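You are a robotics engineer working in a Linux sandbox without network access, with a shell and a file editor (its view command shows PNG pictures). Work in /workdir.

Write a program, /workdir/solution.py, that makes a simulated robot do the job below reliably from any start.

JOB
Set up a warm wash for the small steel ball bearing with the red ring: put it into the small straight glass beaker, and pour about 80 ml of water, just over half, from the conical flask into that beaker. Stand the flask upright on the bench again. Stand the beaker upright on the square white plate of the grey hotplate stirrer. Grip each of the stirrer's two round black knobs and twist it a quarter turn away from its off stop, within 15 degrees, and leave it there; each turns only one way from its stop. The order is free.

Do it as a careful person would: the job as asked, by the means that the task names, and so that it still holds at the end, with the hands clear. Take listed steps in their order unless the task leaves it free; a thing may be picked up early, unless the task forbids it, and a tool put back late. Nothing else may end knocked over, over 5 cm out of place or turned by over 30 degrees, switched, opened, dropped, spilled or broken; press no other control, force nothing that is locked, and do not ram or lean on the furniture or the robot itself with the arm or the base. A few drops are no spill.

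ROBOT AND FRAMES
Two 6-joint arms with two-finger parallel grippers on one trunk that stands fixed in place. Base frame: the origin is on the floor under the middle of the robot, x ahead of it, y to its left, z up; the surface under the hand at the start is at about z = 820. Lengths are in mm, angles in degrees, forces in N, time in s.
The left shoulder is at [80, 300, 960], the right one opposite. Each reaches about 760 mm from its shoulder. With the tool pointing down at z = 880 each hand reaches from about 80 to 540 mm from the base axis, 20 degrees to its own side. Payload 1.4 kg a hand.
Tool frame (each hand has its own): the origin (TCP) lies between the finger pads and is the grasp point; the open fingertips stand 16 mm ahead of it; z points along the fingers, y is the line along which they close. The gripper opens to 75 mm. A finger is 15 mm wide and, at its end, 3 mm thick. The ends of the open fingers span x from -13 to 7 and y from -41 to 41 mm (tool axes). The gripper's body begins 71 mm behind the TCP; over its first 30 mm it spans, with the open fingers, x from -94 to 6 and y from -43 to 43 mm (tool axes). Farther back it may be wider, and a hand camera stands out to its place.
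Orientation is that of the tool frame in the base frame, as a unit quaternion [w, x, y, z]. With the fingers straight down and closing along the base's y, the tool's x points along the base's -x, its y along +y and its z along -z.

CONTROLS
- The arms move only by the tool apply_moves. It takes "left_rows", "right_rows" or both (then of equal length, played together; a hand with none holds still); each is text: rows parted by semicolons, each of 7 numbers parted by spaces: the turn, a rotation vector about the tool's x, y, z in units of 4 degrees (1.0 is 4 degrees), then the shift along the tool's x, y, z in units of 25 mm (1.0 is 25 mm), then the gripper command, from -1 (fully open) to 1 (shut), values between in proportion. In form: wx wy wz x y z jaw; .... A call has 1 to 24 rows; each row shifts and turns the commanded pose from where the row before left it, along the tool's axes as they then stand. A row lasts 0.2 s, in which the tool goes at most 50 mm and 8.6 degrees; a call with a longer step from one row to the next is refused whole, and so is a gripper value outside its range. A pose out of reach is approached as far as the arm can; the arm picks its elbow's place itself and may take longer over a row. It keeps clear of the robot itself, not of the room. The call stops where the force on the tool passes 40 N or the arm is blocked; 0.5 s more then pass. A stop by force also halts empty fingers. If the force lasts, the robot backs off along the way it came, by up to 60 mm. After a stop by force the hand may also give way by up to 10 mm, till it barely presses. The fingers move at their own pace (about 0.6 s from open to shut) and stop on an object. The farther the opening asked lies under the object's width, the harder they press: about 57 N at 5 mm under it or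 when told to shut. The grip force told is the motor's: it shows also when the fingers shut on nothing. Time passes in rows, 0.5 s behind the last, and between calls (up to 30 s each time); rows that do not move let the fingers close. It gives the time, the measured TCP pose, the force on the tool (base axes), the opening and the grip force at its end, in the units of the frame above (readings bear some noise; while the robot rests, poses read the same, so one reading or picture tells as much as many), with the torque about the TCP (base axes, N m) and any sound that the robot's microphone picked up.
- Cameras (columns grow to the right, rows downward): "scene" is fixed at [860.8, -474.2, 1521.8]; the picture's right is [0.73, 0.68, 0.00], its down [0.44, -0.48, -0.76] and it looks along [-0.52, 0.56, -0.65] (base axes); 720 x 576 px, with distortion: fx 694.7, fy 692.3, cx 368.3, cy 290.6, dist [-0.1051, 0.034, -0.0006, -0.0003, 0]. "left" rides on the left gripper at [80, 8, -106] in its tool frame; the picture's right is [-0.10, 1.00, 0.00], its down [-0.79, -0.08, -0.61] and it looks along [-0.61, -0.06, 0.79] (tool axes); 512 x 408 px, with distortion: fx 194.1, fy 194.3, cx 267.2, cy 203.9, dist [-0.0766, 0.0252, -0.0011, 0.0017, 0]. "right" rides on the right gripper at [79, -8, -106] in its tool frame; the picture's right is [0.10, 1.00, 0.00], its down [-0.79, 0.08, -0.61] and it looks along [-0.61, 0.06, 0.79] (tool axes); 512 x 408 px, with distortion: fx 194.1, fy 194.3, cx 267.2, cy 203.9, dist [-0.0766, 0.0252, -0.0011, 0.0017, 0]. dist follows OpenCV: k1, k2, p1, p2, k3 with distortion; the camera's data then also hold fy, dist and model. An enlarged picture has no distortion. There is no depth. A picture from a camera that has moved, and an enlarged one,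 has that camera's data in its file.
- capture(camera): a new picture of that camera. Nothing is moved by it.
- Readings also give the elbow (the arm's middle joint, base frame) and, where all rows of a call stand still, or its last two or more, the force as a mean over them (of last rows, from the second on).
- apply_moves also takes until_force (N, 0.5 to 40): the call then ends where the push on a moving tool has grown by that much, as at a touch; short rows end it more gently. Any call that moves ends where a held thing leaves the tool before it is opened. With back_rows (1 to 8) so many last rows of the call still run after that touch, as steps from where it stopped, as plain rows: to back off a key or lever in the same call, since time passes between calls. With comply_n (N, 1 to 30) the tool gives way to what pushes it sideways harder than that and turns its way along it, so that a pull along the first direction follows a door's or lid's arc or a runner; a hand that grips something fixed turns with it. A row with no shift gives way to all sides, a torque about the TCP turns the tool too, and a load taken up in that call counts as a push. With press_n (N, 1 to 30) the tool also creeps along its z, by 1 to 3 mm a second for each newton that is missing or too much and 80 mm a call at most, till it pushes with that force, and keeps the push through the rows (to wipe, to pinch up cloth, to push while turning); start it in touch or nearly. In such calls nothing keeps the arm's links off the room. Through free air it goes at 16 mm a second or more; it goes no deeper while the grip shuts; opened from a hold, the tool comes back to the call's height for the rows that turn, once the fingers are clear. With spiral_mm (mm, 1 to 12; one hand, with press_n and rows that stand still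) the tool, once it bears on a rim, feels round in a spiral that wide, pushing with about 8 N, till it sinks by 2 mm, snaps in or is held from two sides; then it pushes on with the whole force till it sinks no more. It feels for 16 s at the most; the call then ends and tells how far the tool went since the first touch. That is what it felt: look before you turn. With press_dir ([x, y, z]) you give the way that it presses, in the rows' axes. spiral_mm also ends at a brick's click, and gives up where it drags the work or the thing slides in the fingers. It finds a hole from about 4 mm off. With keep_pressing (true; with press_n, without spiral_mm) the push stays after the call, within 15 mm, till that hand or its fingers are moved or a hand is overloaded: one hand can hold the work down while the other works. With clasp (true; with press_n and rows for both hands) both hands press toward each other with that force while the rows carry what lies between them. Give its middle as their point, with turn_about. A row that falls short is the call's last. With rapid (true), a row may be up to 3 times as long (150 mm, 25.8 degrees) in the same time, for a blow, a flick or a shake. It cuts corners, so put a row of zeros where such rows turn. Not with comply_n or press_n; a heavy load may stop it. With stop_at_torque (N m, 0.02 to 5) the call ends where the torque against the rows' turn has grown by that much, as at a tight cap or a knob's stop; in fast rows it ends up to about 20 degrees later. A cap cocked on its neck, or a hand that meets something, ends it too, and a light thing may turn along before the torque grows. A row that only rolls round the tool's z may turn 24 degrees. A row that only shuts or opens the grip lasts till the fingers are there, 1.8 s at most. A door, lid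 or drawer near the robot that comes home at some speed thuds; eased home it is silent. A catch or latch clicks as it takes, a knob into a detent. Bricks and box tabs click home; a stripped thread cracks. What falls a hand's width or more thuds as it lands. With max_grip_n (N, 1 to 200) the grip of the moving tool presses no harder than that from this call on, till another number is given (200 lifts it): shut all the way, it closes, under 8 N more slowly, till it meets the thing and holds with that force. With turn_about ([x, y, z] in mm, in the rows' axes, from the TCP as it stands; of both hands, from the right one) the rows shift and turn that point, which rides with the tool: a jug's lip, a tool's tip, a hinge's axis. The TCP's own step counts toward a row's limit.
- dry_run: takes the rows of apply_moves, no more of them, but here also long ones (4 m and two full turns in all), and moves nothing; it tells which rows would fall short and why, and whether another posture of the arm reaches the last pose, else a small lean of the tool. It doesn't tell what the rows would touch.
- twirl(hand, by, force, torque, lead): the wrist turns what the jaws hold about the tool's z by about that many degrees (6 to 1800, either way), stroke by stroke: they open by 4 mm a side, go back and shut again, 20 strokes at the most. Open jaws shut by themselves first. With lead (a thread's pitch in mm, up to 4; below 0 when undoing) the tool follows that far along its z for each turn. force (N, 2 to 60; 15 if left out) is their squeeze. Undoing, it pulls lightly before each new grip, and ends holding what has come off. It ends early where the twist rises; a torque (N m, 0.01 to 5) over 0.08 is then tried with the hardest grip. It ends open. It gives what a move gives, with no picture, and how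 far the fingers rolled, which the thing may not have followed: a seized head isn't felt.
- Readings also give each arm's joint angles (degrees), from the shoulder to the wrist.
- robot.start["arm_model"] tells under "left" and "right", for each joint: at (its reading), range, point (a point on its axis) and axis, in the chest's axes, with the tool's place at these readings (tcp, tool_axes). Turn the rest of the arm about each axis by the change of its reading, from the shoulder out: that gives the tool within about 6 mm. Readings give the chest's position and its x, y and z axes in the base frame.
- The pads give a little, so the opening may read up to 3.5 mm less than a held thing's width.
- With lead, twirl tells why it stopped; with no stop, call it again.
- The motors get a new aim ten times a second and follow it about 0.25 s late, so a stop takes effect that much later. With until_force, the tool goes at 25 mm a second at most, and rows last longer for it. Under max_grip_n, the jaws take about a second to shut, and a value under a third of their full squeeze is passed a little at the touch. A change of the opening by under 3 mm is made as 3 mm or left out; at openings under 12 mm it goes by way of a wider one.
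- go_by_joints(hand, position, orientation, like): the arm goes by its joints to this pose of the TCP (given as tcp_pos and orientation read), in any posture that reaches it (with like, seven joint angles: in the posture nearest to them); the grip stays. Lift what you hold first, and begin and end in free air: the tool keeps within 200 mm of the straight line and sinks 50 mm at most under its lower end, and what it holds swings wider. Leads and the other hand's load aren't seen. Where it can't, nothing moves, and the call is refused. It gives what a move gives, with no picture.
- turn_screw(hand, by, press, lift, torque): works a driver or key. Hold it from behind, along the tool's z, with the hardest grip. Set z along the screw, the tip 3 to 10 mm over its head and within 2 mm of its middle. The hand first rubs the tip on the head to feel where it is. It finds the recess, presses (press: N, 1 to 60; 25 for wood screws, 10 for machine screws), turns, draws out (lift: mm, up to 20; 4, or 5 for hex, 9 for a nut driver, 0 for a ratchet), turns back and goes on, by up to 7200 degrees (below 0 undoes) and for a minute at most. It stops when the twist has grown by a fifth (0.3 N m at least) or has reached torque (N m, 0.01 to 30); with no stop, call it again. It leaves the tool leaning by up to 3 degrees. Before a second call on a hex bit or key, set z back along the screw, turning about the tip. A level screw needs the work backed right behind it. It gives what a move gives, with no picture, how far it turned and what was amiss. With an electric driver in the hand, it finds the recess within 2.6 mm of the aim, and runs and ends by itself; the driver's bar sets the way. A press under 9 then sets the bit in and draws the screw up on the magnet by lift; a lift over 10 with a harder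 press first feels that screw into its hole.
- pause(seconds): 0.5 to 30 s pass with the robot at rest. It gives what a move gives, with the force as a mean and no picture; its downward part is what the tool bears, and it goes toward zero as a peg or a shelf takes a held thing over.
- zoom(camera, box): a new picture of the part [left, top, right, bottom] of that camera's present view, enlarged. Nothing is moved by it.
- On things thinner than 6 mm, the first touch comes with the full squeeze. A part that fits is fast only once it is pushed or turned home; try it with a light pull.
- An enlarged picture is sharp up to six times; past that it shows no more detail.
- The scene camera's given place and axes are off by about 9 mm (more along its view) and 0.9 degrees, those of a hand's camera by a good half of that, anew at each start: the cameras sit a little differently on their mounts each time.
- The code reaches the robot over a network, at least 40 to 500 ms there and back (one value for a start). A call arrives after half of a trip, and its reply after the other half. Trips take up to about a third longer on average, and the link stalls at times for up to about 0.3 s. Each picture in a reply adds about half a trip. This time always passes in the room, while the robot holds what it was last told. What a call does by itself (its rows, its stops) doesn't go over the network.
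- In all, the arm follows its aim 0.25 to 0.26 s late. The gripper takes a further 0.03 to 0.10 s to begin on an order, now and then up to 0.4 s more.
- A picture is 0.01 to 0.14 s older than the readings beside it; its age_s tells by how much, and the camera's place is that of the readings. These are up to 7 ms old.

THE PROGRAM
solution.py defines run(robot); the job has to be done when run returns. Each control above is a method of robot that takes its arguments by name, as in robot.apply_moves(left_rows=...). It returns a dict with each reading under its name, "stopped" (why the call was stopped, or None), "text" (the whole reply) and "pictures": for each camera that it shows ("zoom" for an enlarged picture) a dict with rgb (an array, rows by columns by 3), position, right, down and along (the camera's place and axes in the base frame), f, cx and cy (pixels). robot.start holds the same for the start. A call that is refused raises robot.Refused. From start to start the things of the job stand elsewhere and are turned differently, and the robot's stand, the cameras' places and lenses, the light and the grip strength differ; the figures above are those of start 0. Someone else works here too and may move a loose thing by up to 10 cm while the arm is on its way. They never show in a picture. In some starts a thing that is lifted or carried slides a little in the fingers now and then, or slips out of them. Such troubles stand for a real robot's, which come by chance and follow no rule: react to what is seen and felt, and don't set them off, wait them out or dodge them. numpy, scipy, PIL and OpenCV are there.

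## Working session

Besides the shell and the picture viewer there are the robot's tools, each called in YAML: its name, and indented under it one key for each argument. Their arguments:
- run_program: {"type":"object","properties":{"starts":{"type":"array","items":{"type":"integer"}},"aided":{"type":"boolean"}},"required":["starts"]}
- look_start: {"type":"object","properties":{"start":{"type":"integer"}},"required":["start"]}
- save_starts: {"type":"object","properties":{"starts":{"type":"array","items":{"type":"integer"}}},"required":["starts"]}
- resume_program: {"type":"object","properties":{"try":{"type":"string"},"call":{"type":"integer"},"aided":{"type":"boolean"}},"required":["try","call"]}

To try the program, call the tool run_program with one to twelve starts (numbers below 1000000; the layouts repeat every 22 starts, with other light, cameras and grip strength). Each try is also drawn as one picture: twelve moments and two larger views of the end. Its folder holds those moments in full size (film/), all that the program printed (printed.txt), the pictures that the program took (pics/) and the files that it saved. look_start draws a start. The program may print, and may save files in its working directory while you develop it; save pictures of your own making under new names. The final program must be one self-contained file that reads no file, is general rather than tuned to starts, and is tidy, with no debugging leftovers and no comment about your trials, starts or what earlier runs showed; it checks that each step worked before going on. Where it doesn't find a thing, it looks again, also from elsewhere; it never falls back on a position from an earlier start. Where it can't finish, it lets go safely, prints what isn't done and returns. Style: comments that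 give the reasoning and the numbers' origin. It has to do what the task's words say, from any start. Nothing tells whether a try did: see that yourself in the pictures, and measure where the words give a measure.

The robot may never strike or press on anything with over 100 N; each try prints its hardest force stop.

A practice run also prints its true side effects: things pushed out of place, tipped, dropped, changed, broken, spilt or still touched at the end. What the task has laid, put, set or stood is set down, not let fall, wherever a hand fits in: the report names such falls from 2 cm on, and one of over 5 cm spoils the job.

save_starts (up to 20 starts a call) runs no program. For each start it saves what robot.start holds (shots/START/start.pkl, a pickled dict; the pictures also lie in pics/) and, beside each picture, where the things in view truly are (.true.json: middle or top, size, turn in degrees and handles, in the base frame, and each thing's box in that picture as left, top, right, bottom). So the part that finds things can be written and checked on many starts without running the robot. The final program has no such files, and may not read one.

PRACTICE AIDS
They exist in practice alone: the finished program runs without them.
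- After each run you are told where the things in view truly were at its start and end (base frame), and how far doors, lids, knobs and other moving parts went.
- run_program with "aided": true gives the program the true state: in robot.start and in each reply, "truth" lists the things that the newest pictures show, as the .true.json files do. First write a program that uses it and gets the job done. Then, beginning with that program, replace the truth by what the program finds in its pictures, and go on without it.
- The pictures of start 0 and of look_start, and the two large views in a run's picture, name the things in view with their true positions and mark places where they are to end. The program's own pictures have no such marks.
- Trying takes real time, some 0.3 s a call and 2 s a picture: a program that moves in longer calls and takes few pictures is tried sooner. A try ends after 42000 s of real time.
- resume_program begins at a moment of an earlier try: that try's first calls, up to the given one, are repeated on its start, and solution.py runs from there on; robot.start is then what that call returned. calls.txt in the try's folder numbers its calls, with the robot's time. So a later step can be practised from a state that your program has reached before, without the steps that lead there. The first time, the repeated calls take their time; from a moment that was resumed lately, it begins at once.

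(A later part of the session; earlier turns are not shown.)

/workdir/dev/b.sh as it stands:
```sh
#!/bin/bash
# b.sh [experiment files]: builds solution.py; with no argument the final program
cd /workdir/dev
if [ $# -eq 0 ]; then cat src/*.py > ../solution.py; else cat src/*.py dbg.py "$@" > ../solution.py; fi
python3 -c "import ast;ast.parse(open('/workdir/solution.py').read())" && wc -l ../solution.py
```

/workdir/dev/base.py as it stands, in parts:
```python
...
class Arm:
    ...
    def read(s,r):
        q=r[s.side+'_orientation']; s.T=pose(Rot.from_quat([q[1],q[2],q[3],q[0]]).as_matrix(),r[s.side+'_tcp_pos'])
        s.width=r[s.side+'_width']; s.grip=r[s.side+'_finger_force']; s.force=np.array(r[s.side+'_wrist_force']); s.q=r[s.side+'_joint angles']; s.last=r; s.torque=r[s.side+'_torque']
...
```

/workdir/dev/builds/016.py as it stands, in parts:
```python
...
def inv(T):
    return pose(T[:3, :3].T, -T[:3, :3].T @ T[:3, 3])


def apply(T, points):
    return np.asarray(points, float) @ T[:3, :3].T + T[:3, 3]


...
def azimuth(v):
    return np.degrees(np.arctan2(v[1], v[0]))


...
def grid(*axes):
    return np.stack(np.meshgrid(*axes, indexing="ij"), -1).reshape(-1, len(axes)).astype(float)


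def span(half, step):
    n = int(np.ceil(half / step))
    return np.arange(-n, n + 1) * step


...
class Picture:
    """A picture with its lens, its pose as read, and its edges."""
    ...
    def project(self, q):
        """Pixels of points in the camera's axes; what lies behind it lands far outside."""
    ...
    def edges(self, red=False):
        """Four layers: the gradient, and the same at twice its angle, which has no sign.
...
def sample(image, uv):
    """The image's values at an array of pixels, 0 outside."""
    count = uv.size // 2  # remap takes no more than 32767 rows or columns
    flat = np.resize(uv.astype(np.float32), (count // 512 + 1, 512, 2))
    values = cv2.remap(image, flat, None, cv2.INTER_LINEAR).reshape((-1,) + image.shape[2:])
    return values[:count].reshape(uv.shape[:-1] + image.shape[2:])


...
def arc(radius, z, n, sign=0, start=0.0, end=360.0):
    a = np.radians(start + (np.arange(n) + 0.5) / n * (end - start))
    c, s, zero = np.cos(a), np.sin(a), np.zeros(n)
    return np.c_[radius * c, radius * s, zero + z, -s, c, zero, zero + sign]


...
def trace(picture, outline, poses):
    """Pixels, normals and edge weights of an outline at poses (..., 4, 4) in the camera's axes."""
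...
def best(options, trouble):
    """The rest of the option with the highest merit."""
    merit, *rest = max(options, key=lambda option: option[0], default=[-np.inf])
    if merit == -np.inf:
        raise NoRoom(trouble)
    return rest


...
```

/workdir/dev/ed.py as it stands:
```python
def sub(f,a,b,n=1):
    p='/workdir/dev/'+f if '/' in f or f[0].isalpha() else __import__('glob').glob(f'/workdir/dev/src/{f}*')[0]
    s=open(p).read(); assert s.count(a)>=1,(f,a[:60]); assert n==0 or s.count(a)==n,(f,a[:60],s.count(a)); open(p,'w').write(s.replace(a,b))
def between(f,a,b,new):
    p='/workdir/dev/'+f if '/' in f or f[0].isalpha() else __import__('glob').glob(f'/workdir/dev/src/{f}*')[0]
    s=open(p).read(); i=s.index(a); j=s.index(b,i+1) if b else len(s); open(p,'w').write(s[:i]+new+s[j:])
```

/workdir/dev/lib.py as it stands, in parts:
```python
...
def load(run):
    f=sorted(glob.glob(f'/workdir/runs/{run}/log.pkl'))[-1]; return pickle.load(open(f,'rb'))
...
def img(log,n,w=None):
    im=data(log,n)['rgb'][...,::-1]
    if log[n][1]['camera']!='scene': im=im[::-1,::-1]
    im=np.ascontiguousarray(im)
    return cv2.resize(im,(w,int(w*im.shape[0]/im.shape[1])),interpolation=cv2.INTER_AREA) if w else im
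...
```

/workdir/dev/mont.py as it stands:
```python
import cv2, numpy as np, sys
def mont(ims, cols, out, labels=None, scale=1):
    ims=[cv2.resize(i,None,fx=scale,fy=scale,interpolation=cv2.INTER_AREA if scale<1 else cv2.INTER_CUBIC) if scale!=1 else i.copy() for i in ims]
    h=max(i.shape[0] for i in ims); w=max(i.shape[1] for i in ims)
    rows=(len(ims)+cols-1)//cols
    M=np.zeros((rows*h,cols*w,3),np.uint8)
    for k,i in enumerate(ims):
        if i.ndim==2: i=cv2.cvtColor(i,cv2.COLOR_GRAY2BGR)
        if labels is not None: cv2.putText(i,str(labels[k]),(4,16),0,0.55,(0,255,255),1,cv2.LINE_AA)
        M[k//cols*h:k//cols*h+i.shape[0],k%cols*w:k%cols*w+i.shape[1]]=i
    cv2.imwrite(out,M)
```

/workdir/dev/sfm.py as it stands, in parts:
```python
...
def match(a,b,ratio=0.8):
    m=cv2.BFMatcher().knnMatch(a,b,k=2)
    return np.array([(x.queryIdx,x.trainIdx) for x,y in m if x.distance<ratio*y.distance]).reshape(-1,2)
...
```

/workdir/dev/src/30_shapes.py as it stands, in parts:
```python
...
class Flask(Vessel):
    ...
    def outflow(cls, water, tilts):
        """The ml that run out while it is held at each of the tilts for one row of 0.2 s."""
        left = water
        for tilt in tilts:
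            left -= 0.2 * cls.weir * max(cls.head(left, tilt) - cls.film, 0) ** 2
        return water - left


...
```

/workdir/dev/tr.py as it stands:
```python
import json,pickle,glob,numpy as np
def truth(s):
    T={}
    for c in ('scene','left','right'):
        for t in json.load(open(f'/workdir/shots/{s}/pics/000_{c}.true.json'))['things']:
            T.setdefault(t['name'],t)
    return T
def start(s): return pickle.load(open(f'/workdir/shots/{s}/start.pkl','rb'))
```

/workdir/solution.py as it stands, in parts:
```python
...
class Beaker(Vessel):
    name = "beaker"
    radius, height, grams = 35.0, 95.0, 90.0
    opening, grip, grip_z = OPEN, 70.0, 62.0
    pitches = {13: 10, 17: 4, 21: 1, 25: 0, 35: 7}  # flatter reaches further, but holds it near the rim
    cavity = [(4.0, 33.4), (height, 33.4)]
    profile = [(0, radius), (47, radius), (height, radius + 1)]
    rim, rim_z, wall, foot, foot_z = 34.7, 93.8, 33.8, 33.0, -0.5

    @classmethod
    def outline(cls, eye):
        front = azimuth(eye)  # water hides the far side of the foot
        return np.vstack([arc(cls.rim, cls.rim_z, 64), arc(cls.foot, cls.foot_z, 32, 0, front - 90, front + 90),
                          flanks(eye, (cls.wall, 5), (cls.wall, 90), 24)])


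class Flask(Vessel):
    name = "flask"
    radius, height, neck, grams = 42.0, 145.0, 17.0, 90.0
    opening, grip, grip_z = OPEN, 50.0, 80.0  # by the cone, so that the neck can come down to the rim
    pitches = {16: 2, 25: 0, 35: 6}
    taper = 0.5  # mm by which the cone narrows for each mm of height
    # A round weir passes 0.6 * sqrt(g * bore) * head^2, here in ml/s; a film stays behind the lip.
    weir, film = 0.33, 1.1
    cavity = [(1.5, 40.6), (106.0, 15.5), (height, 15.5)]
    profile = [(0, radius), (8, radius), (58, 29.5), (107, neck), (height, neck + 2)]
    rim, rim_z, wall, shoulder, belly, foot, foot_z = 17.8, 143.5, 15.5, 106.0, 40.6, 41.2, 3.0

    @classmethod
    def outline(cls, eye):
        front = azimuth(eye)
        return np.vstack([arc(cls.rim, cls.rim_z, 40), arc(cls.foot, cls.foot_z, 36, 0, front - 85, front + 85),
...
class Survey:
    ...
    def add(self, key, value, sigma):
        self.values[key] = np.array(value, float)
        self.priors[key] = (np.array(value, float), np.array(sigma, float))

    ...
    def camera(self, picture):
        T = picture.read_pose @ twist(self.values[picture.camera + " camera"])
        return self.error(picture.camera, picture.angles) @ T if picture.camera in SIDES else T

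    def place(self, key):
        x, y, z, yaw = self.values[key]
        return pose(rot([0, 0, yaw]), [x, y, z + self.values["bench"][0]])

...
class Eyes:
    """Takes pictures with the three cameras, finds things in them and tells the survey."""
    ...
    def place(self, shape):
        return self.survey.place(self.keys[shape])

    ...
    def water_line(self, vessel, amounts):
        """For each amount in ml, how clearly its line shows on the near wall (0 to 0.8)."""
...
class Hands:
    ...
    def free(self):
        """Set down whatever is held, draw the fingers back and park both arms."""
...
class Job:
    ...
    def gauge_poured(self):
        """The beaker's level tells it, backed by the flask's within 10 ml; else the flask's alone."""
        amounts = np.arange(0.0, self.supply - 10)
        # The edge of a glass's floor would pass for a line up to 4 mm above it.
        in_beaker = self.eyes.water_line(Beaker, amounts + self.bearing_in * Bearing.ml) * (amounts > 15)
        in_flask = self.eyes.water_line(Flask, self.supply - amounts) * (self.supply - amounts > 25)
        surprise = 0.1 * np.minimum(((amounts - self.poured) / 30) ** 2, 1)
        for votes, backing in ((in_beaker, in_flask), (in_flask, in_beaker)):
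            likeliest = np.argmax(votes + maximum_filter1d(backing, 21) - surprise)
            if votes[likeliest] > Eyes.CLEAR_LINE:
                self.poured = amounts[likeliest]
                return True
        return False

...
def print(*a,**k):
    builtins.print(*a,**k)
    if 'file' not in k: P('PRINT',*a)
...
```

View /workdir/dev/out/a.png

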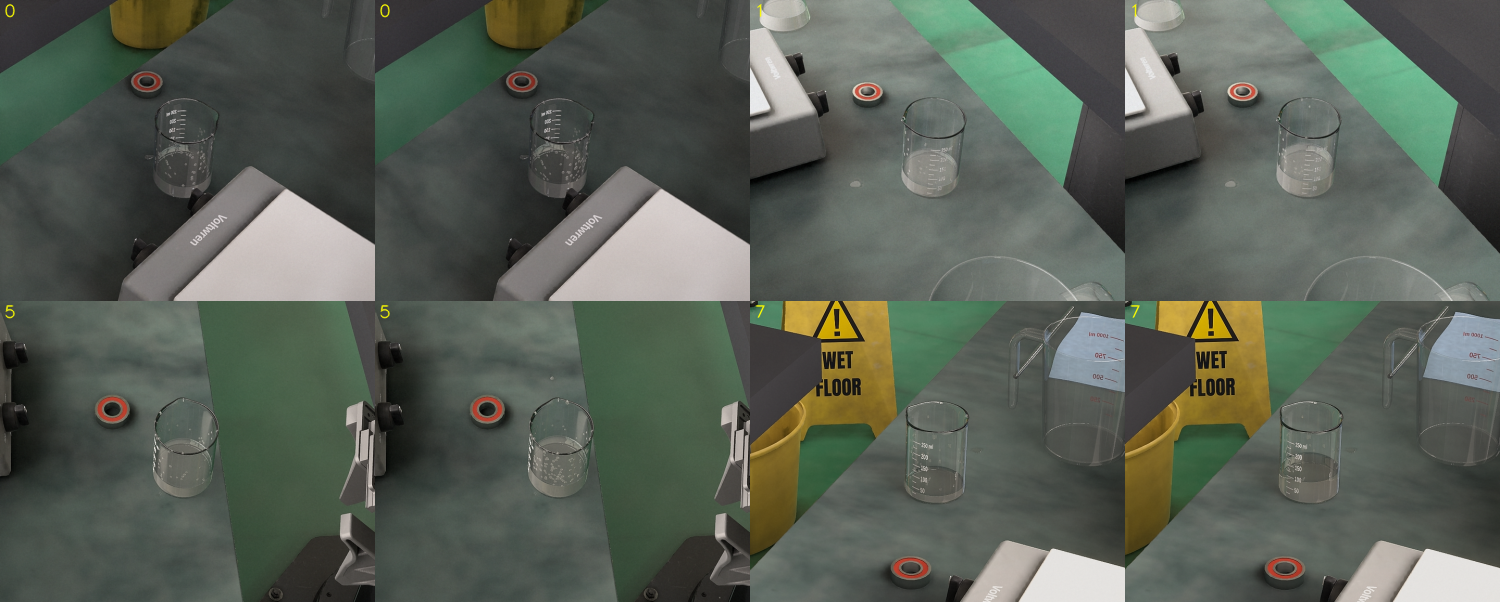

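```bash
cd /workdir/dev && python3 - <<'E'
from lib import *
import re
ims=[];lab=[]
for run in ('017_start7','017_start1','016_start67','017_start5'):
    log=load(run)[0]
    ls=[l for l in open(f'../runs/{run}/dbg.txt') if 'line beaker' in l]
    l=ls[-1]; n=int(re.match(r'\[(\d+)',l).group(1))
    for k in (n-2,n-1,n):
        if log[k][0]=='zoom':
            im=img(log,k,900); h,w=im.shape[:2]; ims.append(np.ascontiguousarray(im[int(h*.3):int(h*.3)+400,w//2-230:w//2+230])); lab.append(run[-7:]+' '+l.split('[(')[1][:3])
mont(ims,3,'out/a.png',lab)
E
```

```text
(no output)
```

View /workdir/dev/out/a.png

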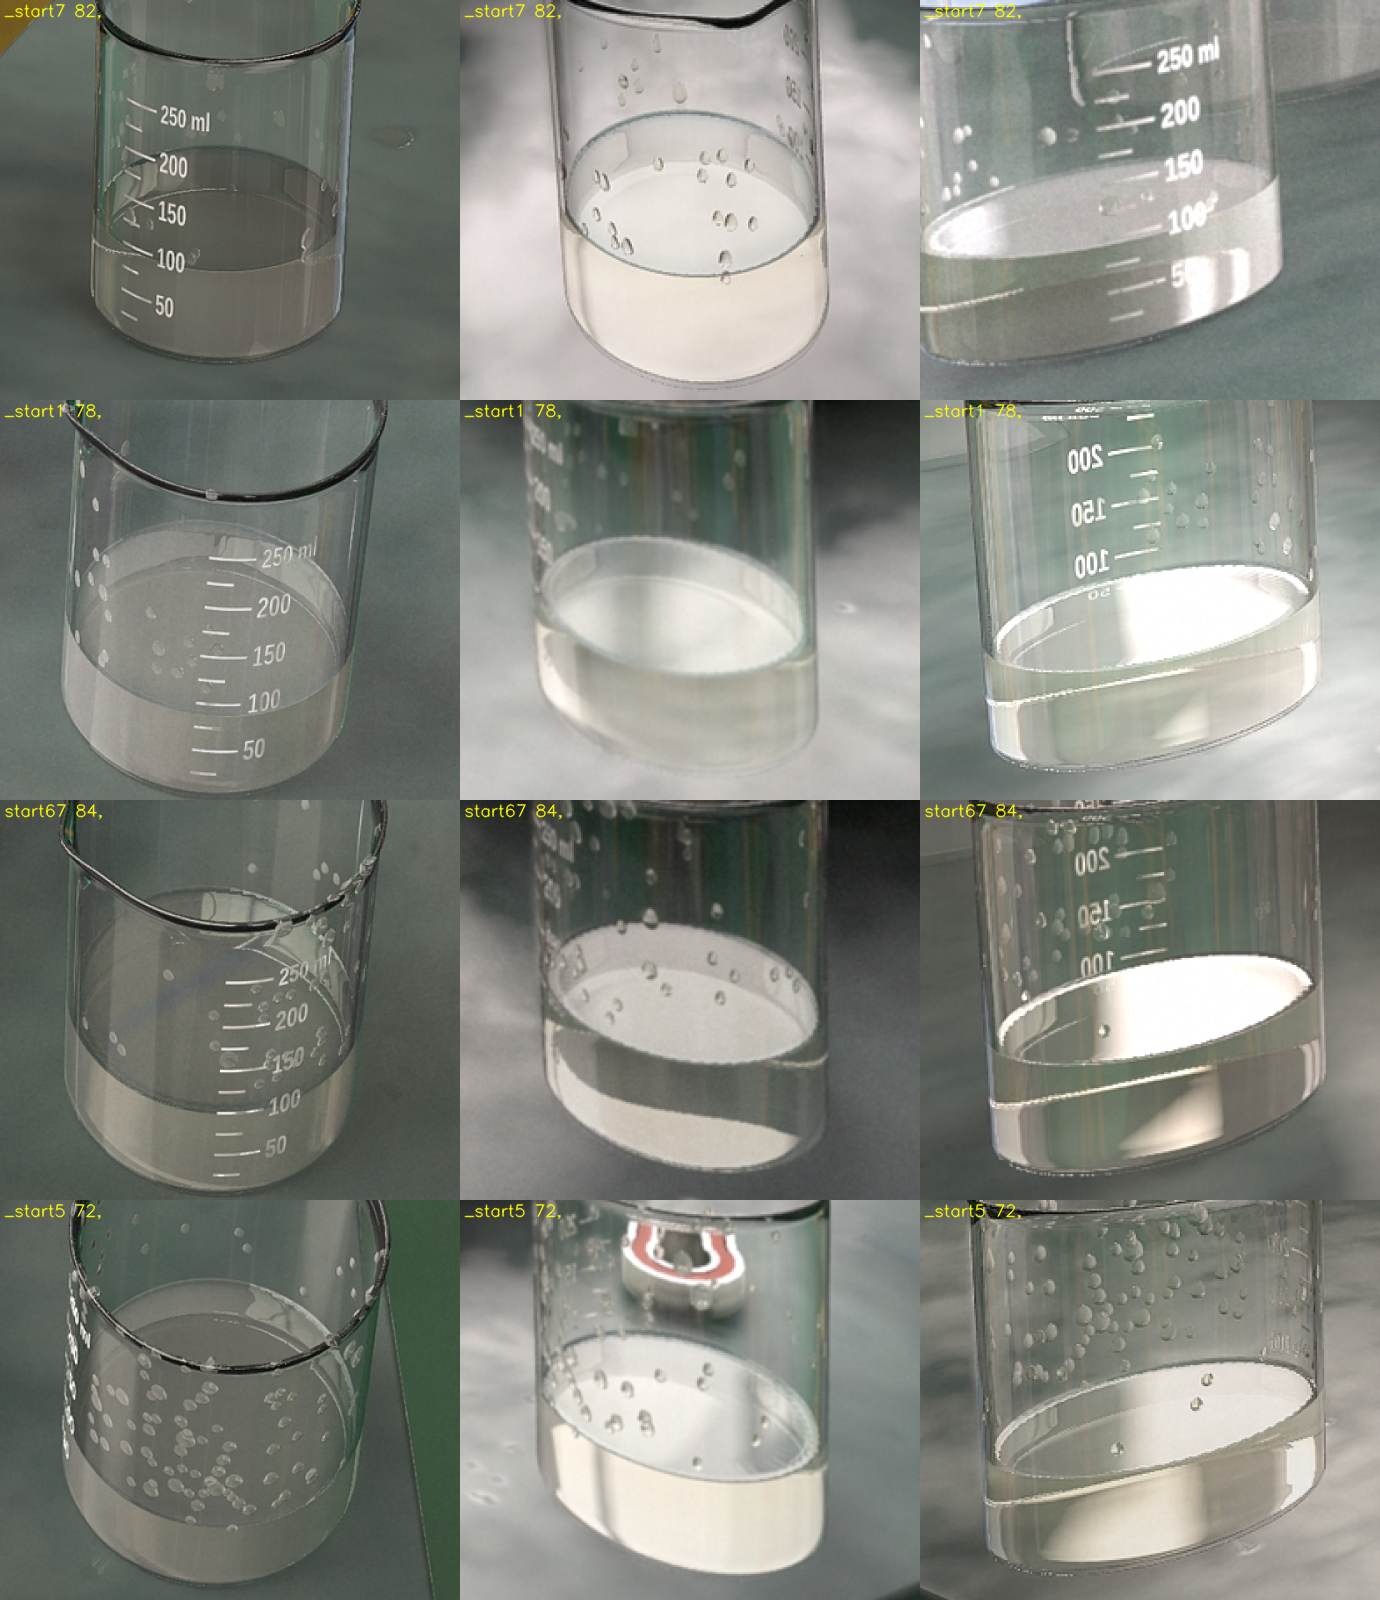

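```bash
cd /workdir/dev && sed -n 1,120p lib.py | cut -c1-200; ls t*.py | tr '\n' ' '
```

```text
import glob,pickle,json,sys,os
for _f in sorted(glob.glob('/workdir/dev/src/*.py')): exec(compile(open(_f).read(),_f,'exec'))
from mont import mont
import tr
np.set_printoptions(precision=2,suppress=True,linewidth=170)
def draw(p,shape,T,im=None,col=(0,0,255),k=1):
    if im is None: im=cv2.resize(p.rgb[...,::-1],None,fx=k,fy=k,interpolation=cv2.INTER_CUBIC)
    uv=trace(p,shape.outline(inv(T)[:3,3]),T)[0]
    for u in uv: cv2.circle(im,tuple((((u+.5)*k-.5)*16).astype(int).tolist()),12,col,-1,cv2.LINE_AA,4)
    return im
def tune(shape,names,items,freedom,its=6,step=0.3):
    """items: list of [picture,T]; joint fit of shape params by marginalising poses"""
    R=Match.REACH; nud=np.array([twist(0.01*e) for e in np.eye(6)])
    def get(n): return getattr(shape,n)
    for it in range(its):
        H=np.eye(len(names))*1e-2; g=np.zeros(len(names)); sc=[];rms=[]
        for item in items:
            p,T=item; m=Match(p,shape,T,freedom); sc.append(m.score); T=m.T; eye=inv(T)[:3,3]
            o=shape.outline(eye); uv,n,w=trace(p,o,T)
            f=np.maximum(np.einsum('nkc,nc->nk',sample(p.edges(shape.red),uv[:,None]+R[:,None]*n[:,None]),w),0)
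            pull=f**2*np.exp(-.5*(R/(3 if it<2 else 1.5))**2); miss=pull@R/(pull.sum(1)+1e-6); tw=np.minimum(pull.max(1),.5)
            J=np.einsum('jnc,nc->nj',trace(p,o,T@nud)[0]-uv,n)/.01; K=[]
            for nm in names:
                v=get(nm); setattr(shape,nm,v+1e-3); getattr(shape,'update',lambda:0)(); o2=shape.outline(eye); setattr(shape,nm,v); getattr(shape,'update',lambda:0)()
                K.append(((trace(p,o2,T)[0]-uv)*n).sum(1)/1e-3 if len(o2)==len(o) else np.zeros(len(o)))
            K=np.array(K).T; A=np.linalg.inv(J.T@(J*tw[:,None])+np.diag(1/np.square(freedom)))
            W=np.diag(tw)-(J*tw[:,None])@A@(J*tw[:,None]).T; H+=K.T@W@K; g+=K.T@W@miss; rms.append(np.sqrt((tw*miss**2).sum()/tw.sum()))
        d=1.4*np.linalg.solve(H,g)
        for nm,x in zip(names,d): setattr(shape,nm,get(nm)+x)
        getattr(shape,'update',lambda:0)()
        if it in (0,its-2,its-1): print(round(np.mean(sc),3),round(np.mean(rms),3),{n:round(float(get(n)),2) for n in names})
def fk(am,q):
    T=np.eye(4)
    for j in (0,1,3,4,5,6):
        T=T@turn_about(np.array(am['point'][j]),unit(am['axis'][j])*(q[j]-am['at'][j]))
    return shift([0,0,960])@T@pose(np.array(am['tool_axes']).T,am['tcp'])
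NM={Bearing:'bearing',Beaker:'water beaker',Flask:'conical flask',Jug:'measuring jug'}
def tpose(T,sh):
    if sh is Stirrer: return shift(np.array(T['plate']['top'])-[0,0,100])
    c=T[NM[sh]]['centre']; return shift([c[0],c[1],820])
def misses(p,shape,T,wd):
    R=Match.REACH; o=shape.outline(inv(T)[:3,3]); uv,n,w=trace(p,o,T)
    f=np.maximum(np.einsum('nkc,nc->nk',sample(p.edges(shape.red),uv[:,None]+R[:,None]*n[:,None]),w),0)
    pull=f**3*np.exp(-.5*(R/wd)**2); return o,uv,n,pull@R/(pull.sum(1)+1e-6),np.minimum(pull.max(1),.5)
def tune2(params,groups,widths):
    """groups: [W (world in camera), [(picture,shape,pose in world)]]"""
    nud=np.array([twist(0.01*e) for e in np.eye(6)])
    for wd in widths:
        H=np.eye(len(params))*1; g=np.zeros(len(params)); st={}; back=[]
        for G in groups:
            Js=[];Ks=[];ms=[];ts=[]
            for p,sh,P in G[1]:
                T=G[0]@P; o,uv,n,miss,tw=misses(p,sh,T,wd); K=np.zeros((len(o),len(params)))
                for k,(c,nm) in enumerate(params):
                    v=getattr(c,nm); setattr(c,nm,v+1e-3); o2=sh.outline(inv(T)[:3,3]); setattr(c,nm,v)
                    K[:,k]=((trace(p,o2,T)[0]-uv)*n).sum(1)/1e-3
                Js.append(np.einsum('jnc,nc->nj',trace(p,o,nud@T)[0]-uv,n)/.01); Ks.append(K); ms.append(miss); ts.append(tw); st.setdefault(sh.name,[]).append([tw.mean()*2,np.sqrt((tw*miss**2).sum()/
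            J,K,miss,tw=map(np.concatenate,(Js,Ks,ms,ts)); Jw=J*tw[:,None]; A=np.linalg.inv(J.T@Jw+1e-3*np.eye(6)); B=Jw.T@K
            H+=K.T@(K*tw[:,None])-B.T@A@B; g+=K.T@(tw*miss)-B.T@A@(Jw.T@miss); back.append((A@Jw.T@miss,A@B))
        d=np.linalg.solve(H,g)
        for G,(a,b) in zip(groups,back): G[0]=twist(1.3*(a-b@d))@G[0]
        for (c,nm),x in zip(params,d): setattr(c,nm,getattr(c,nm)+1.3*x)
    print({k:np.mean(v,0).round(2).tolist() for k,v in st.items()}); print(' '.join(f'{c.__name__[:2]}.{nm}={getattr(c,nm):.2f}' for c,nm in params))
def rays(p,uv):
    K=np.array([[p.f[0],0,p.centre[0]],[0,p.f[1],p.centre[1]],[0,0,1]])
    n=cv2.undistortPointsIter(np.asarray(uv,float).reshape(-1,1,2),K,p.dist,None,None,(3,30,1e-6)).reshape(-1,2)
    return unit(np.c_[n,np.ones(len(n))])
def manhattan(pics,R):
    N=[];L=[]
    for p in pics:
        s=cv2.createLineSegmentDetector().detect(p.grey.astype(np.uint8))[0].reshape(-1,4); l=norm(s[:,:2]-s[:,2:],axis=1); s=s[l>18]; l=l[l>18]
        a,b=rays(p,s[:,:2]),rays(p,s[:,2:]); m=(a+b); m=m[:,:2]/m[:,2:]
        k=~((m[:,1]>-0.2)&(abs(m[:,0])<0.36+np.minimum(0.45,(m[:,1]+0.2))))
        N.append(unit(np.cross(a,b))[k]); L.append(l[k])
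    N=np.vstack(N);L=np.concatenate(L)
    for w in (3,2,1.5,1,.7,.5,.4,.4,.4):
        n=N@R.T; ax=abs(n).argmin(1); e=np.degrees(n[np.arange(len(n)),ax]); J=np.cross(n,np.eye(3)[ax]); wt=np.minimum(L,120)**2*np.exp(-.5*(e/w)**2)*(np.sort(abs(n),1)[:,1]>0.05)/50**2/.3**2
        H=J.T@(J*wt[:,None])+np.eye(3)*.1; R=rot(-np.linalg.solve(H,J.T@(wt*e)))@R
    return R,H
def load(run):
    f=sorted(glob.glob(f'/workdir/runs/{run}/log.pkl'))[-1]; return pickle.load(open(f,'rb'))
def data(log,n):
    p=list(log[n][2]['pictures'].values())[0]; return dict(p,rgb=cv2.imdecode(p['rgb'],1))
def img(log,n,w=None):
    im=data(log,n)['rgb'][...,::-1]
    if log[n][1]['camera']!='scene': im=im[::-1,::-1]
    im=np.ascontiguousarray(im)
    return cv2.resize(im,(w,int(w*im.shape[0]/im.shape[1])),interpolation=cv2.INTER_AREA) if w else im
def plot(xs,ys,w=420,h=200,lo=-.2,hi=1):
    im=np.full((h,w,3),40,np.uint8); X=lambda x:(np.asarray(x)-xs[0])/(xs[-1]-xs[0])*(w-1)
    for x in range(0,int(xs[-1])+1,10 if xs[-1]<100 else 45): cv2.line(im,(int(X(x)),0),(int(X(x)),h),(90,90,90)); cv2.putText(im,str(x),(int(X(x)),h-3),0,.35,(200,200,200))
    for y,c in zip(ys,[(80,80,255),(80,255,80),(255,160,80),(255,255,255)]):
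        cv2.polylines(im,[np.c_[X(xs),(hi-np.asarray(y))/(hi-lo)*h].astype(np.int32)],False,c,1,cv2.LINE_AA)
    return im
def logpic(log,n,shape,spot,doubt=50,scale=None):
    d=data(log,n); p=Picture(d); depth=apply(inv(p.pose),spot+[0,0,shape.height/2])[2]; p=Picture(d,shrink=shape.scale*depth/d['f'])
    m=search(p,shape,shifts(grid(span(doubt,1.5),span(doubt,1.5),[0]))@inv(p.pose)@shift(spot),[5,5,.1,20,20,20],1.5,6)
    return m,Picture(d,shrink=(scale or shape.scale)*depth/d['f'])
t1.py t10.py t11.py t12.py t13.py t14.py t15.py t16.py t17.py t18.py t19.py t2.py t20.py t21.py t22.py t23.py t24.py t25.py t26.py t27.py t28.py t29.py t3.py t30.py t31.py t32.py t4.py t5.py t6.py t7.py t8.py t9.py tl.py tr.py 
```

```bash
cd /workdir/dev && mkdir -p out/gl && cat > t33.py <<'E'
import os; os.environ['OMP_NUM_THREADS']='1'; os.environ['OPENBLAS_NUM_THREADS']='1'
import glob,pickle,re,sys,io,contextlib
def one(d):
    os.chdir('/tmp'); G={}; exec(open(d+'/solution.py').read(),G); G['cv2'].setNumThreads(1)
    last=max(int(re.match(r'\[(\d+)',l).group(1)) for l in open(d+'/dbg.txt') if 'POURED' in l)
    G['RESUME']=(d+'/log.pkl',last); out=[]; E=G['Eyes']; wl=E.water_line; lk=E.look; pc=E.picture; st={}
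    def picture(s,data,*a): p=pc(s,data,*a); p.n=len(G['REC'].log)-1; return p
    def look(s,*a,**k): st['m']=lk(s,*a,**k); return st['m']
    def w(s,v,am):
        r=wl(s,v,am); out.append((v.name,float(am[r.argmax()]),[dict(cam=m.picture.camera,T=m.T,score=m.score,seen=m.seen,size=m.picture.size,data=list(G['REC'].log[m.picture.n][2]['pictures'].values())[0],free=m.picture.free.astype('uint8'),Ts=G['inv'](s.survey.camera(m.picture))@s.place(v)) for m in st['m']])); return r
    E.picture,E.look,E.water_line=picture,look,w
    with contextlib.redirect_stdout(io.StringIO()): G['run'](None)
    pickle.dump(out,open('/workdir/dev/out/gl/'+os.path.basename(d)+'.pkl','wb')); return os.path.basename(d),[(a[0][0],a[1],len(a[2])) for a in out]
if __name__=='__main__':
    from multiprocessing import Pool
    with Pool(2) as p:
        for r in p.imap(one,sorted(glob.glob('/workdir/runs/'+sys.argv[1]))): print(*r,flush=True)
E
time python3 t33.py '01[567]_*' 2>&1 | tr -d "' " | tail -30
```

```text
015_start46[(f,153.0,3),(f,153.0,3),(b,87.0,3),(f,61.0,3)]
015_start48[(f,153.0,3),(b,81.0,3),(f,65.0,3)]
015_start50[(f,151.0,3),(b,76.0,3),(f,68.0,3)]
015_start52[(f,152.0,3),(b,74.0,3),(f,72.0,3)]
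015_start53[(f,153.0,3),(b,83.0,3),(f,68.0,3)]
015_start54[(f,154.0,3),(b,80.0,3),(f,73.0,1)]
015_start55[(f,154.0,3),(b,75.0,3),(f,74.0,3)]
015_start56[(f,152.0,3),(f,152.0,3),(b,73.0,3),(f,73.0,3)]
015_start57[(f,152.0,3),(b,82.0,3),(f,66.0,3)]
015_start59[(f,151.0,3),(b,85.0,3),(f,63.0,3)]
015_start62[(f,151.0,3),(f,151.0,3),(b,83.0,3),(f,66.0,3)]
015_start63[(f,151.0,3),(b,89.0,3),(f,63.0,3)]
016_start66[(f,151.0,3),(b,83.0,3),(f,65.0,3)]
016_start67[(f,152.0,3),(b,84.0,3),(f,61.0,3)]
016_start69[(f,153.0,3),(b,78.0,3),(f,69.0,3)]
016_start71[(f,152.0,3),(b,78.0,3),(f,65.0,3)]
016_start72[(f,152.0,3),(b,82.0,3),(f,64.0,3)]
016_start73[(f,152.0,3),(b,89.0,3),(f,63.0,3)]
016_start74[(f,152.0,3),(b,95.0,3),(f,58.0,3)]
016_start80[(f,152.0,3),(b,75.0,2),(f,72.0,3)]
016_start82[(f,153.0,3),(b,82.0,3),(f,67.0,3)]
016_start83[(f,152.0,3),(f,152.0,3),(b,87.0,3),(f,61.0,3)]
016_start86[(f,152.0,3),(b,82.0,3),(f,64.0,3)]
016_start87[(f,152.0,3),(b,79.0,3),(f,69.0,3)]
017_start0[(f,152.0,3),(b,54.0,3),(f,87.0,3),(b,73.0,3),(f,80.0,3)]
017_start1[(f,152.0,3),(b,47.0,3),(f,102.0,3),(b,78.0,3),(f,73.0,3)]
017_start5[(f,152.0,3),(b,53.0,3),(f,87.0,3),(b,66.0,3),(f,76.0,3),(b,72.0,3),(f,70.0,3)]
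017_start7[(f,152.0,3),(b,17.0,3),(f,124.0,3),(b,82.0,3),(f,64.0,3)]
real	6m12.116s
user	12m5.668s
sys	0m8.916s
```

```bash
cd /workdir/dev && cat > t34.py <<'E'
from lib import *
from scipy.ndimage import gaussian_filter1d,uniform_filter1d
def pic(m,scale=None):
    d=dict(m['data'],rgb=cv2.imdecode(m['data']['rgb'],1))
    p=Picture(d,shrink=m['size'][0]/d['rgb'].shape[1] if scale is None else scale*m['T'][2,3]/d['f'])
    p.free=cv2.resize(m['free'],tuple(p.size.tolist())).astype(np.float32); return p
Z=np.arange(0,100,.25); A=np.arange(0,360,1.)
def unwrap(p,T,r):
    g=grid(Z,A); P=np.c_[r*np.cos(np.radians(g[:,1])),r*np.sin(np.radians(g[:,1])),g[:,0]]
    return sample(p.grey,p.project(apply(T,P))).reshape(len(Z),len(A))
def marks(p,T):
    U=unwrap(p,T,35.1); R=-gaussian_filter1d(U,2,axis=0,order=2); R=np.clip(R,-1.5,1.5); R=uniform_filter1d(R,9,axis=1,mode='wrap'); best=(0,)
    for per in np.arange(6.9,7.4,.03):
        for z in np.arange(28.8,36,.25):
            s=R[np.round((z+per*np.arange(1,7))*4).astype(int)]; s=np.sort(s,0)[:5].mean(0)
            if s.max()>best[0]: best=(s.max(),z,per,s.argmax())
    return best
def lines(p,T,r,a0,zs):
    rings=np.vstack([arc(r,z,40,0,a0-70,a0+70) for z in zs]); uv,_,w=trace(p,rings,T)
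    return np.minimum((sample(p.edges(),uv)*w).sum(1),.8).reshape(-1,40).mean(1)
if __name__=='__main__':
  res=[]
  for f in sorted(glob.glob('out/gl/*.pkl')):
    o=pickle.load(open(f,'rb'))
    for i,(nm,am,ms) in enumerate(o):
        if nm!='beaker': continue
        s=f'{f[-6:-4]} g{am:.0f} f{o[0][1]-o[i+1][1]:.0f}'
        for m in sorted(ms,key=lambda m:m['cam']):
            T=m['T']; p=pic(m); fr=azimuth(inv(T)[:3,3]); zs=4+am/3.505+span(4,.1); n=lines(p,T,33.4,fr,zs); b=lines(p,T,33.4,fr+180,zs); k=marks(pic(m,4),T); rel=(k[3]-fr+180)%360-180
            s+=f" | {m['cam'][0]} {(zs[n.argmax()]-4)*3.505:.0f}/{(zs[b.argmax()]-4)*3.505:.0f}"+(f" m{k[1]:.1f} {k[2]:.2f}@{abs(rel):.0f}={100+((zs[n.argmax()] if abs(rel)<90 else zs[b.argmax()])-k[1])*3.5:.0f}" if k[0]>.6 else '')
        print(s)
E
python3 t34.py
```

```text
46 g87 f92 | l 86/78 | r 86/86 m30.3 7.38@158=93 | s 89/83 m35.5 7.38@132=73
48 g81 f88 | l 86/74 m31.6 7.38@69=89 | r 80/74 m30.3 7.35@8=88 | s 80/84 m35.8 7.32@139=73
50 g76 f83 | l 76/62 | r 76/67 m30.3 7.17@180=74 | s 76/69
52 g74 f80 | l 84/67 m32.5 7.35@59=84 | r 74/68 m30.3 7.35@35=82 | s 75/66 m29.1 7.32@156=78
53 g83 f85 | l 86/74 m29.3 7.35@179=86 | r 83/71 | s 82/78 m32.3 7.32@30=83
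54 g80 f81 | l 79/67 m30.6 7.32@43=86 | r 80/72 m29.3 7.17@139=83 | s 81/72 m29.1 7.35@176=84
55 g75 f80 | l 76/67 m31.1 7.32@60=81 | r 75/74 m30.8 7.29@22=81 | s 76/64 m34.8 7.38@130=56
56 g73 f79 | l 72/59 | r 74/66 m29.3 7.38@115=77 | s 73/71 m32.5 7.32@43=73
57 g82 f86 | l 84/79 m33.0 7.02@18=82 | r 81/73 m33.5 7.38@73=77 | s 80/77 m30.8 7.38@70=86
59 g85 f88 | l 85/80 m29.1 7.29@158=92 | r 84/79 m29.1 7.35@133=91 | s 86/79
62 g83 f85 | l 80/74 | r 84/74 m30.1 7.38@179=82 | s 80/79 m32.3 7.32@42=81
63 g89 f88 | l 85/76 | r 90/82 m31.8 7.32@176=85 | s 83/75 m32.3 7.32@13=84
66 g83 f86 | l 84/77 m30.8 7.38@1=90 | r 83/75 m34.0 7.38@113=70 | s 83/82
67 g84 f91 | l 83/70 | r 89/77 m29.3 7.35@176=88 | s 86/72 m32.0 7.32@8=87
69 g78 f84 | l 77/74 m30.6 7.38@4=84 | r 78/73 m30.8 7.35@65=84 | s 65/82 m32.5 7.35@45=65
71 g78 f87 | l 80/66 | r 78/67 | s 84/64 m28.8 7.20@129=77
72 g82 f88 | l 83/68 | r 82/74 m29.3 7.38@179=85 | s 82/75
73 g89 f89 | l 87/75 | r 93/81 m31.3 7.14@4=97 | s 89/90 m28.8 7.17@170=103
74 g95 f94 | l 97/82 m30.8 7.38@62=103 | r 93/84 m29.6 7.38@38=104 | s 91/93 m29.6 7.35@154=103
80 g75 f80 | r 76/70 m29.8 7.17@138=80 | s 74/72 m31.1 7.11@179=77
82 g82 f86 | l 81/68 | r 83/73 m31.3 7.29@61=87 | s 81/70
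83 g87 f91 | l 89/76 | r 86/78 m31.1 7.23@1=92 | s 84/101 m32.5 7.38@70=84
86 g82 f88 | l 81/68 m31.8 7.29@29=84 | r 82/75 m29.6 7.38@119=85 | s 83/86 m29.3 7.23@135=97
87 g79 f83 | l 79/65 m31.8 7.32@43=81 | r 81/71 m30.8 7.38@62=88 | s 77/79 m28.8 7.20@153=92
t0 g54 f65 | l 55/46 m30.6 7.32@3=62 | r 54/43 m35.0 7.35@110=34 | s 54/49 m29.3 7.35@175=60
t0 g73 f72 | l 73/64 m30.6 7.35@3=80 | r 72/61 m34.5 7.38@107=54 | s 74/65 m29.6 7.32@175=76
t1 g47 f50 | l 51/33 | r 45/36 m29.8 7.17@178=46 | s 42/33 m31.8 7.32@3=44
t1 g78 f79 | l 81/66 | r 76/67 m29.6 7.17@177=78 | s 74/67 m31.8 7.32@2=77
t5 g53 f65 | l 53/40 | r 52/39 | s 54/57
t5 g66 f76 | l 66/54 | r 66/52 | s 66/55
t5 g72 f82 | l 72/59 | r 72/58 | s 72/76
t7 g17 f28 | l 15/8 | r 17/12 m30.3 7.32@5=25 | s 17/12 m30.3 7.35@44=25
t7 g82 f88 | l 82/76 | r 80/75 m29.8 7.32@5=89 | s 84/78 m30.6 7.35@43=91
```

```bash
cd /workdir/dev && python3 - <<'E'
from lib import *
from scipy.optimize import least_squares
D=[(152,76,94.1,86,1),(152,76,90.5,60,3),(152,76,89.5,50,4),(152,76,87.5,26,4),(92,82,91.75,16,4),(102,81,92.25,31,4),(91,82,91.75,12,4),(79,83,91,6,4),(126,78,93,61,4)]
def pred(x):
    Flask.weir,Flask.film=x; return np.array([Flask.outflow(w,np.interp(np.arange(25),[0,11,19,24],[b,p,p,b-2])) for w,b,p,_,_ in D])
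y,s=np.array(D)[:,3:].T
r=least_squares(lambda x:(pred(x)-y)/s,[.33,1.1],diff_step=1e-3); print(r.x,pred(r.x)-y)
for x in ([.33,1.1],[.33,.8],[.5,2.2],[.6,2.7],[.8,3.3]):
    e=pred(x)-y; print(x,e.round(),[round(Flask.outflow(152,np.interp(np.arange(25),[0,11,19,24],[76,p,p,74])),1) for p in (92.75,93,93.25)])
E
```

```text
[0.92 3.96] [-1.18  5.19  7.45 11.9  -0.21 -3.93  2.93 -2.79 -7.4 ]
[0.33, 1.1] [-3.  4.  7. 14.  5. -0.  8.  3. -7.] [np.float64(76.3), np.float64(77.6), np.float64(79.0)]
[0.33, 0.8] [-1.  6.  9. 15.  7.  2. 10.  5. -5.] [np.float64(78.2), np.float64(79.5), np.float64(80.8)]
[0.5, 2.2] [-0.  6.  9. 14.  4. -0.  7.  2. -5.] [np.float64(78.7), np.float64(80.1), np.float64(81.4)]
[0.6, 2.7] [ 0.  7.  9. 14.  3. -1.  6.  0. -5.] [np.float64(79.0), np.float64(80.4), np.float64(81.7)]
[0.8, 3.3] [ 1.  7. 10. 14.  2. -1.  5. -1. -5.] [np.float64(79.9), np.float64(81.2), np.float64(82.6)]
```

```bash
cd /workdir/dev && python3 - <<'E'
from ed import *
sub('30',"weir, film = 0.33, 1.1","weir, film = 0.33, 0.9")
sub('30',"cavity = [(4.0, 33.4), (height, 33.4)]","cavity = [(2.0, 33.0), (height, 33.0)]")
sub('80',"a line up to 4 mm above it","a line up to 6 mm above it")
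sub('80',"* (amounts > 15)","* (amounts > 20)")
E
ls src; ./b.sh; python3 - <<'E'
import ast,re
s=open('/workdir/solution.py').read(); t=ast.parse(s)
names=set()
for n in ast.walk(t):
    if isinstance(n,(ast.FunctionDef,ast.ClassDef)): names.add(n.name)
    if isinstance(n,ast.Name) and isinstance(n.ctx,ast.Store): names.add(n.id)
    if isinstance(n,ast.Attribute) and isinstance(n.ctx,ast.Store): names.add(n.attr)
    if isinstance(n,ast.arg): names.add(n.arg)
print([n for n in names if len(re.findall(r'\b'+n+r'\b',s))<2])
print([(i+1,len(l)) for i,l in enumerate(s.split('\n')) if len(l)>120])
print(s[:300])
E
python3 - <<'E'
from t34 import *
for f in sorted(glob.glob('out/gl/*.pkl')):
    o=pickle.load(open(f,'rb'))
    for i,(nm,am,ms) in enumerate(o):
        if nm!='beaker': continue
        e=SimpleNamespace(look=lambda v:[SimpleNamespace(T=m['T'],picture=pic(m)) for m in ms]); a=np.arange(0.,140); v=Eyes.water_line(e,Beaker,a)*(a>20)
        print(f'{f[-6:-4]}:{a[v.argmax()]:.0f}/{o[0][1]-o[i+1][1]:.0f}({v.max():.2f})',end=' ')
E
```

```text
10_geom.py
15_kin.py
20_vision.py
30_shapes.py
40_survey.py
50_arm.py
60_eyes.py
65_plan.py
70_hands.py
80_job.py
1603 ../solution.py
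['turn_about']
[(682, 122), (695, 122), (905, 121), (972, 121), (985, 132), (1079, 124), (1081, 121)]
import contextlib
import itertools
import re
from types import SimpleNamespace

import cv2
import numpy as np
from scipy.ndimage import maximum_filter1d
from scipy.spatial.distance import cdist
from scipy.spatial.transform import Rotation

# ----------------------------------------------------------
46:91/92(0.54) 48:85/88(0.45) 50:80/83(0.52) 52:78/80(0.37) 53:87/85(0.42) 54:84/81(0.47) 55:79/80(0.59) 56:77/79(0.47) 57:86/86(0.53) 59:89/88(0.51) 62:87/85(0.47) 63:92/88(0.38) 66:87/86(0.51) 67:88/91(0.45) 69:82/84(0.49) 71:83/87(0.46) 72:86/88(0.55) 73:92/89(0.42) 74:98/94(0.42) 80:80/80(0.51) 82:86/86(0.49) 83:91/91(0.40) 86:85/88(0.64) 87:82/83(0.45) t0:59/65(0.57) t0:77/72(0.56) t1:52/50(0.37) t1:82/79(0.40) t5:57/65(0.46) t5:70/76(0.42) t5:76/82(0.46) t7:22/28(0.56) t7:85/88(0.47) 
```

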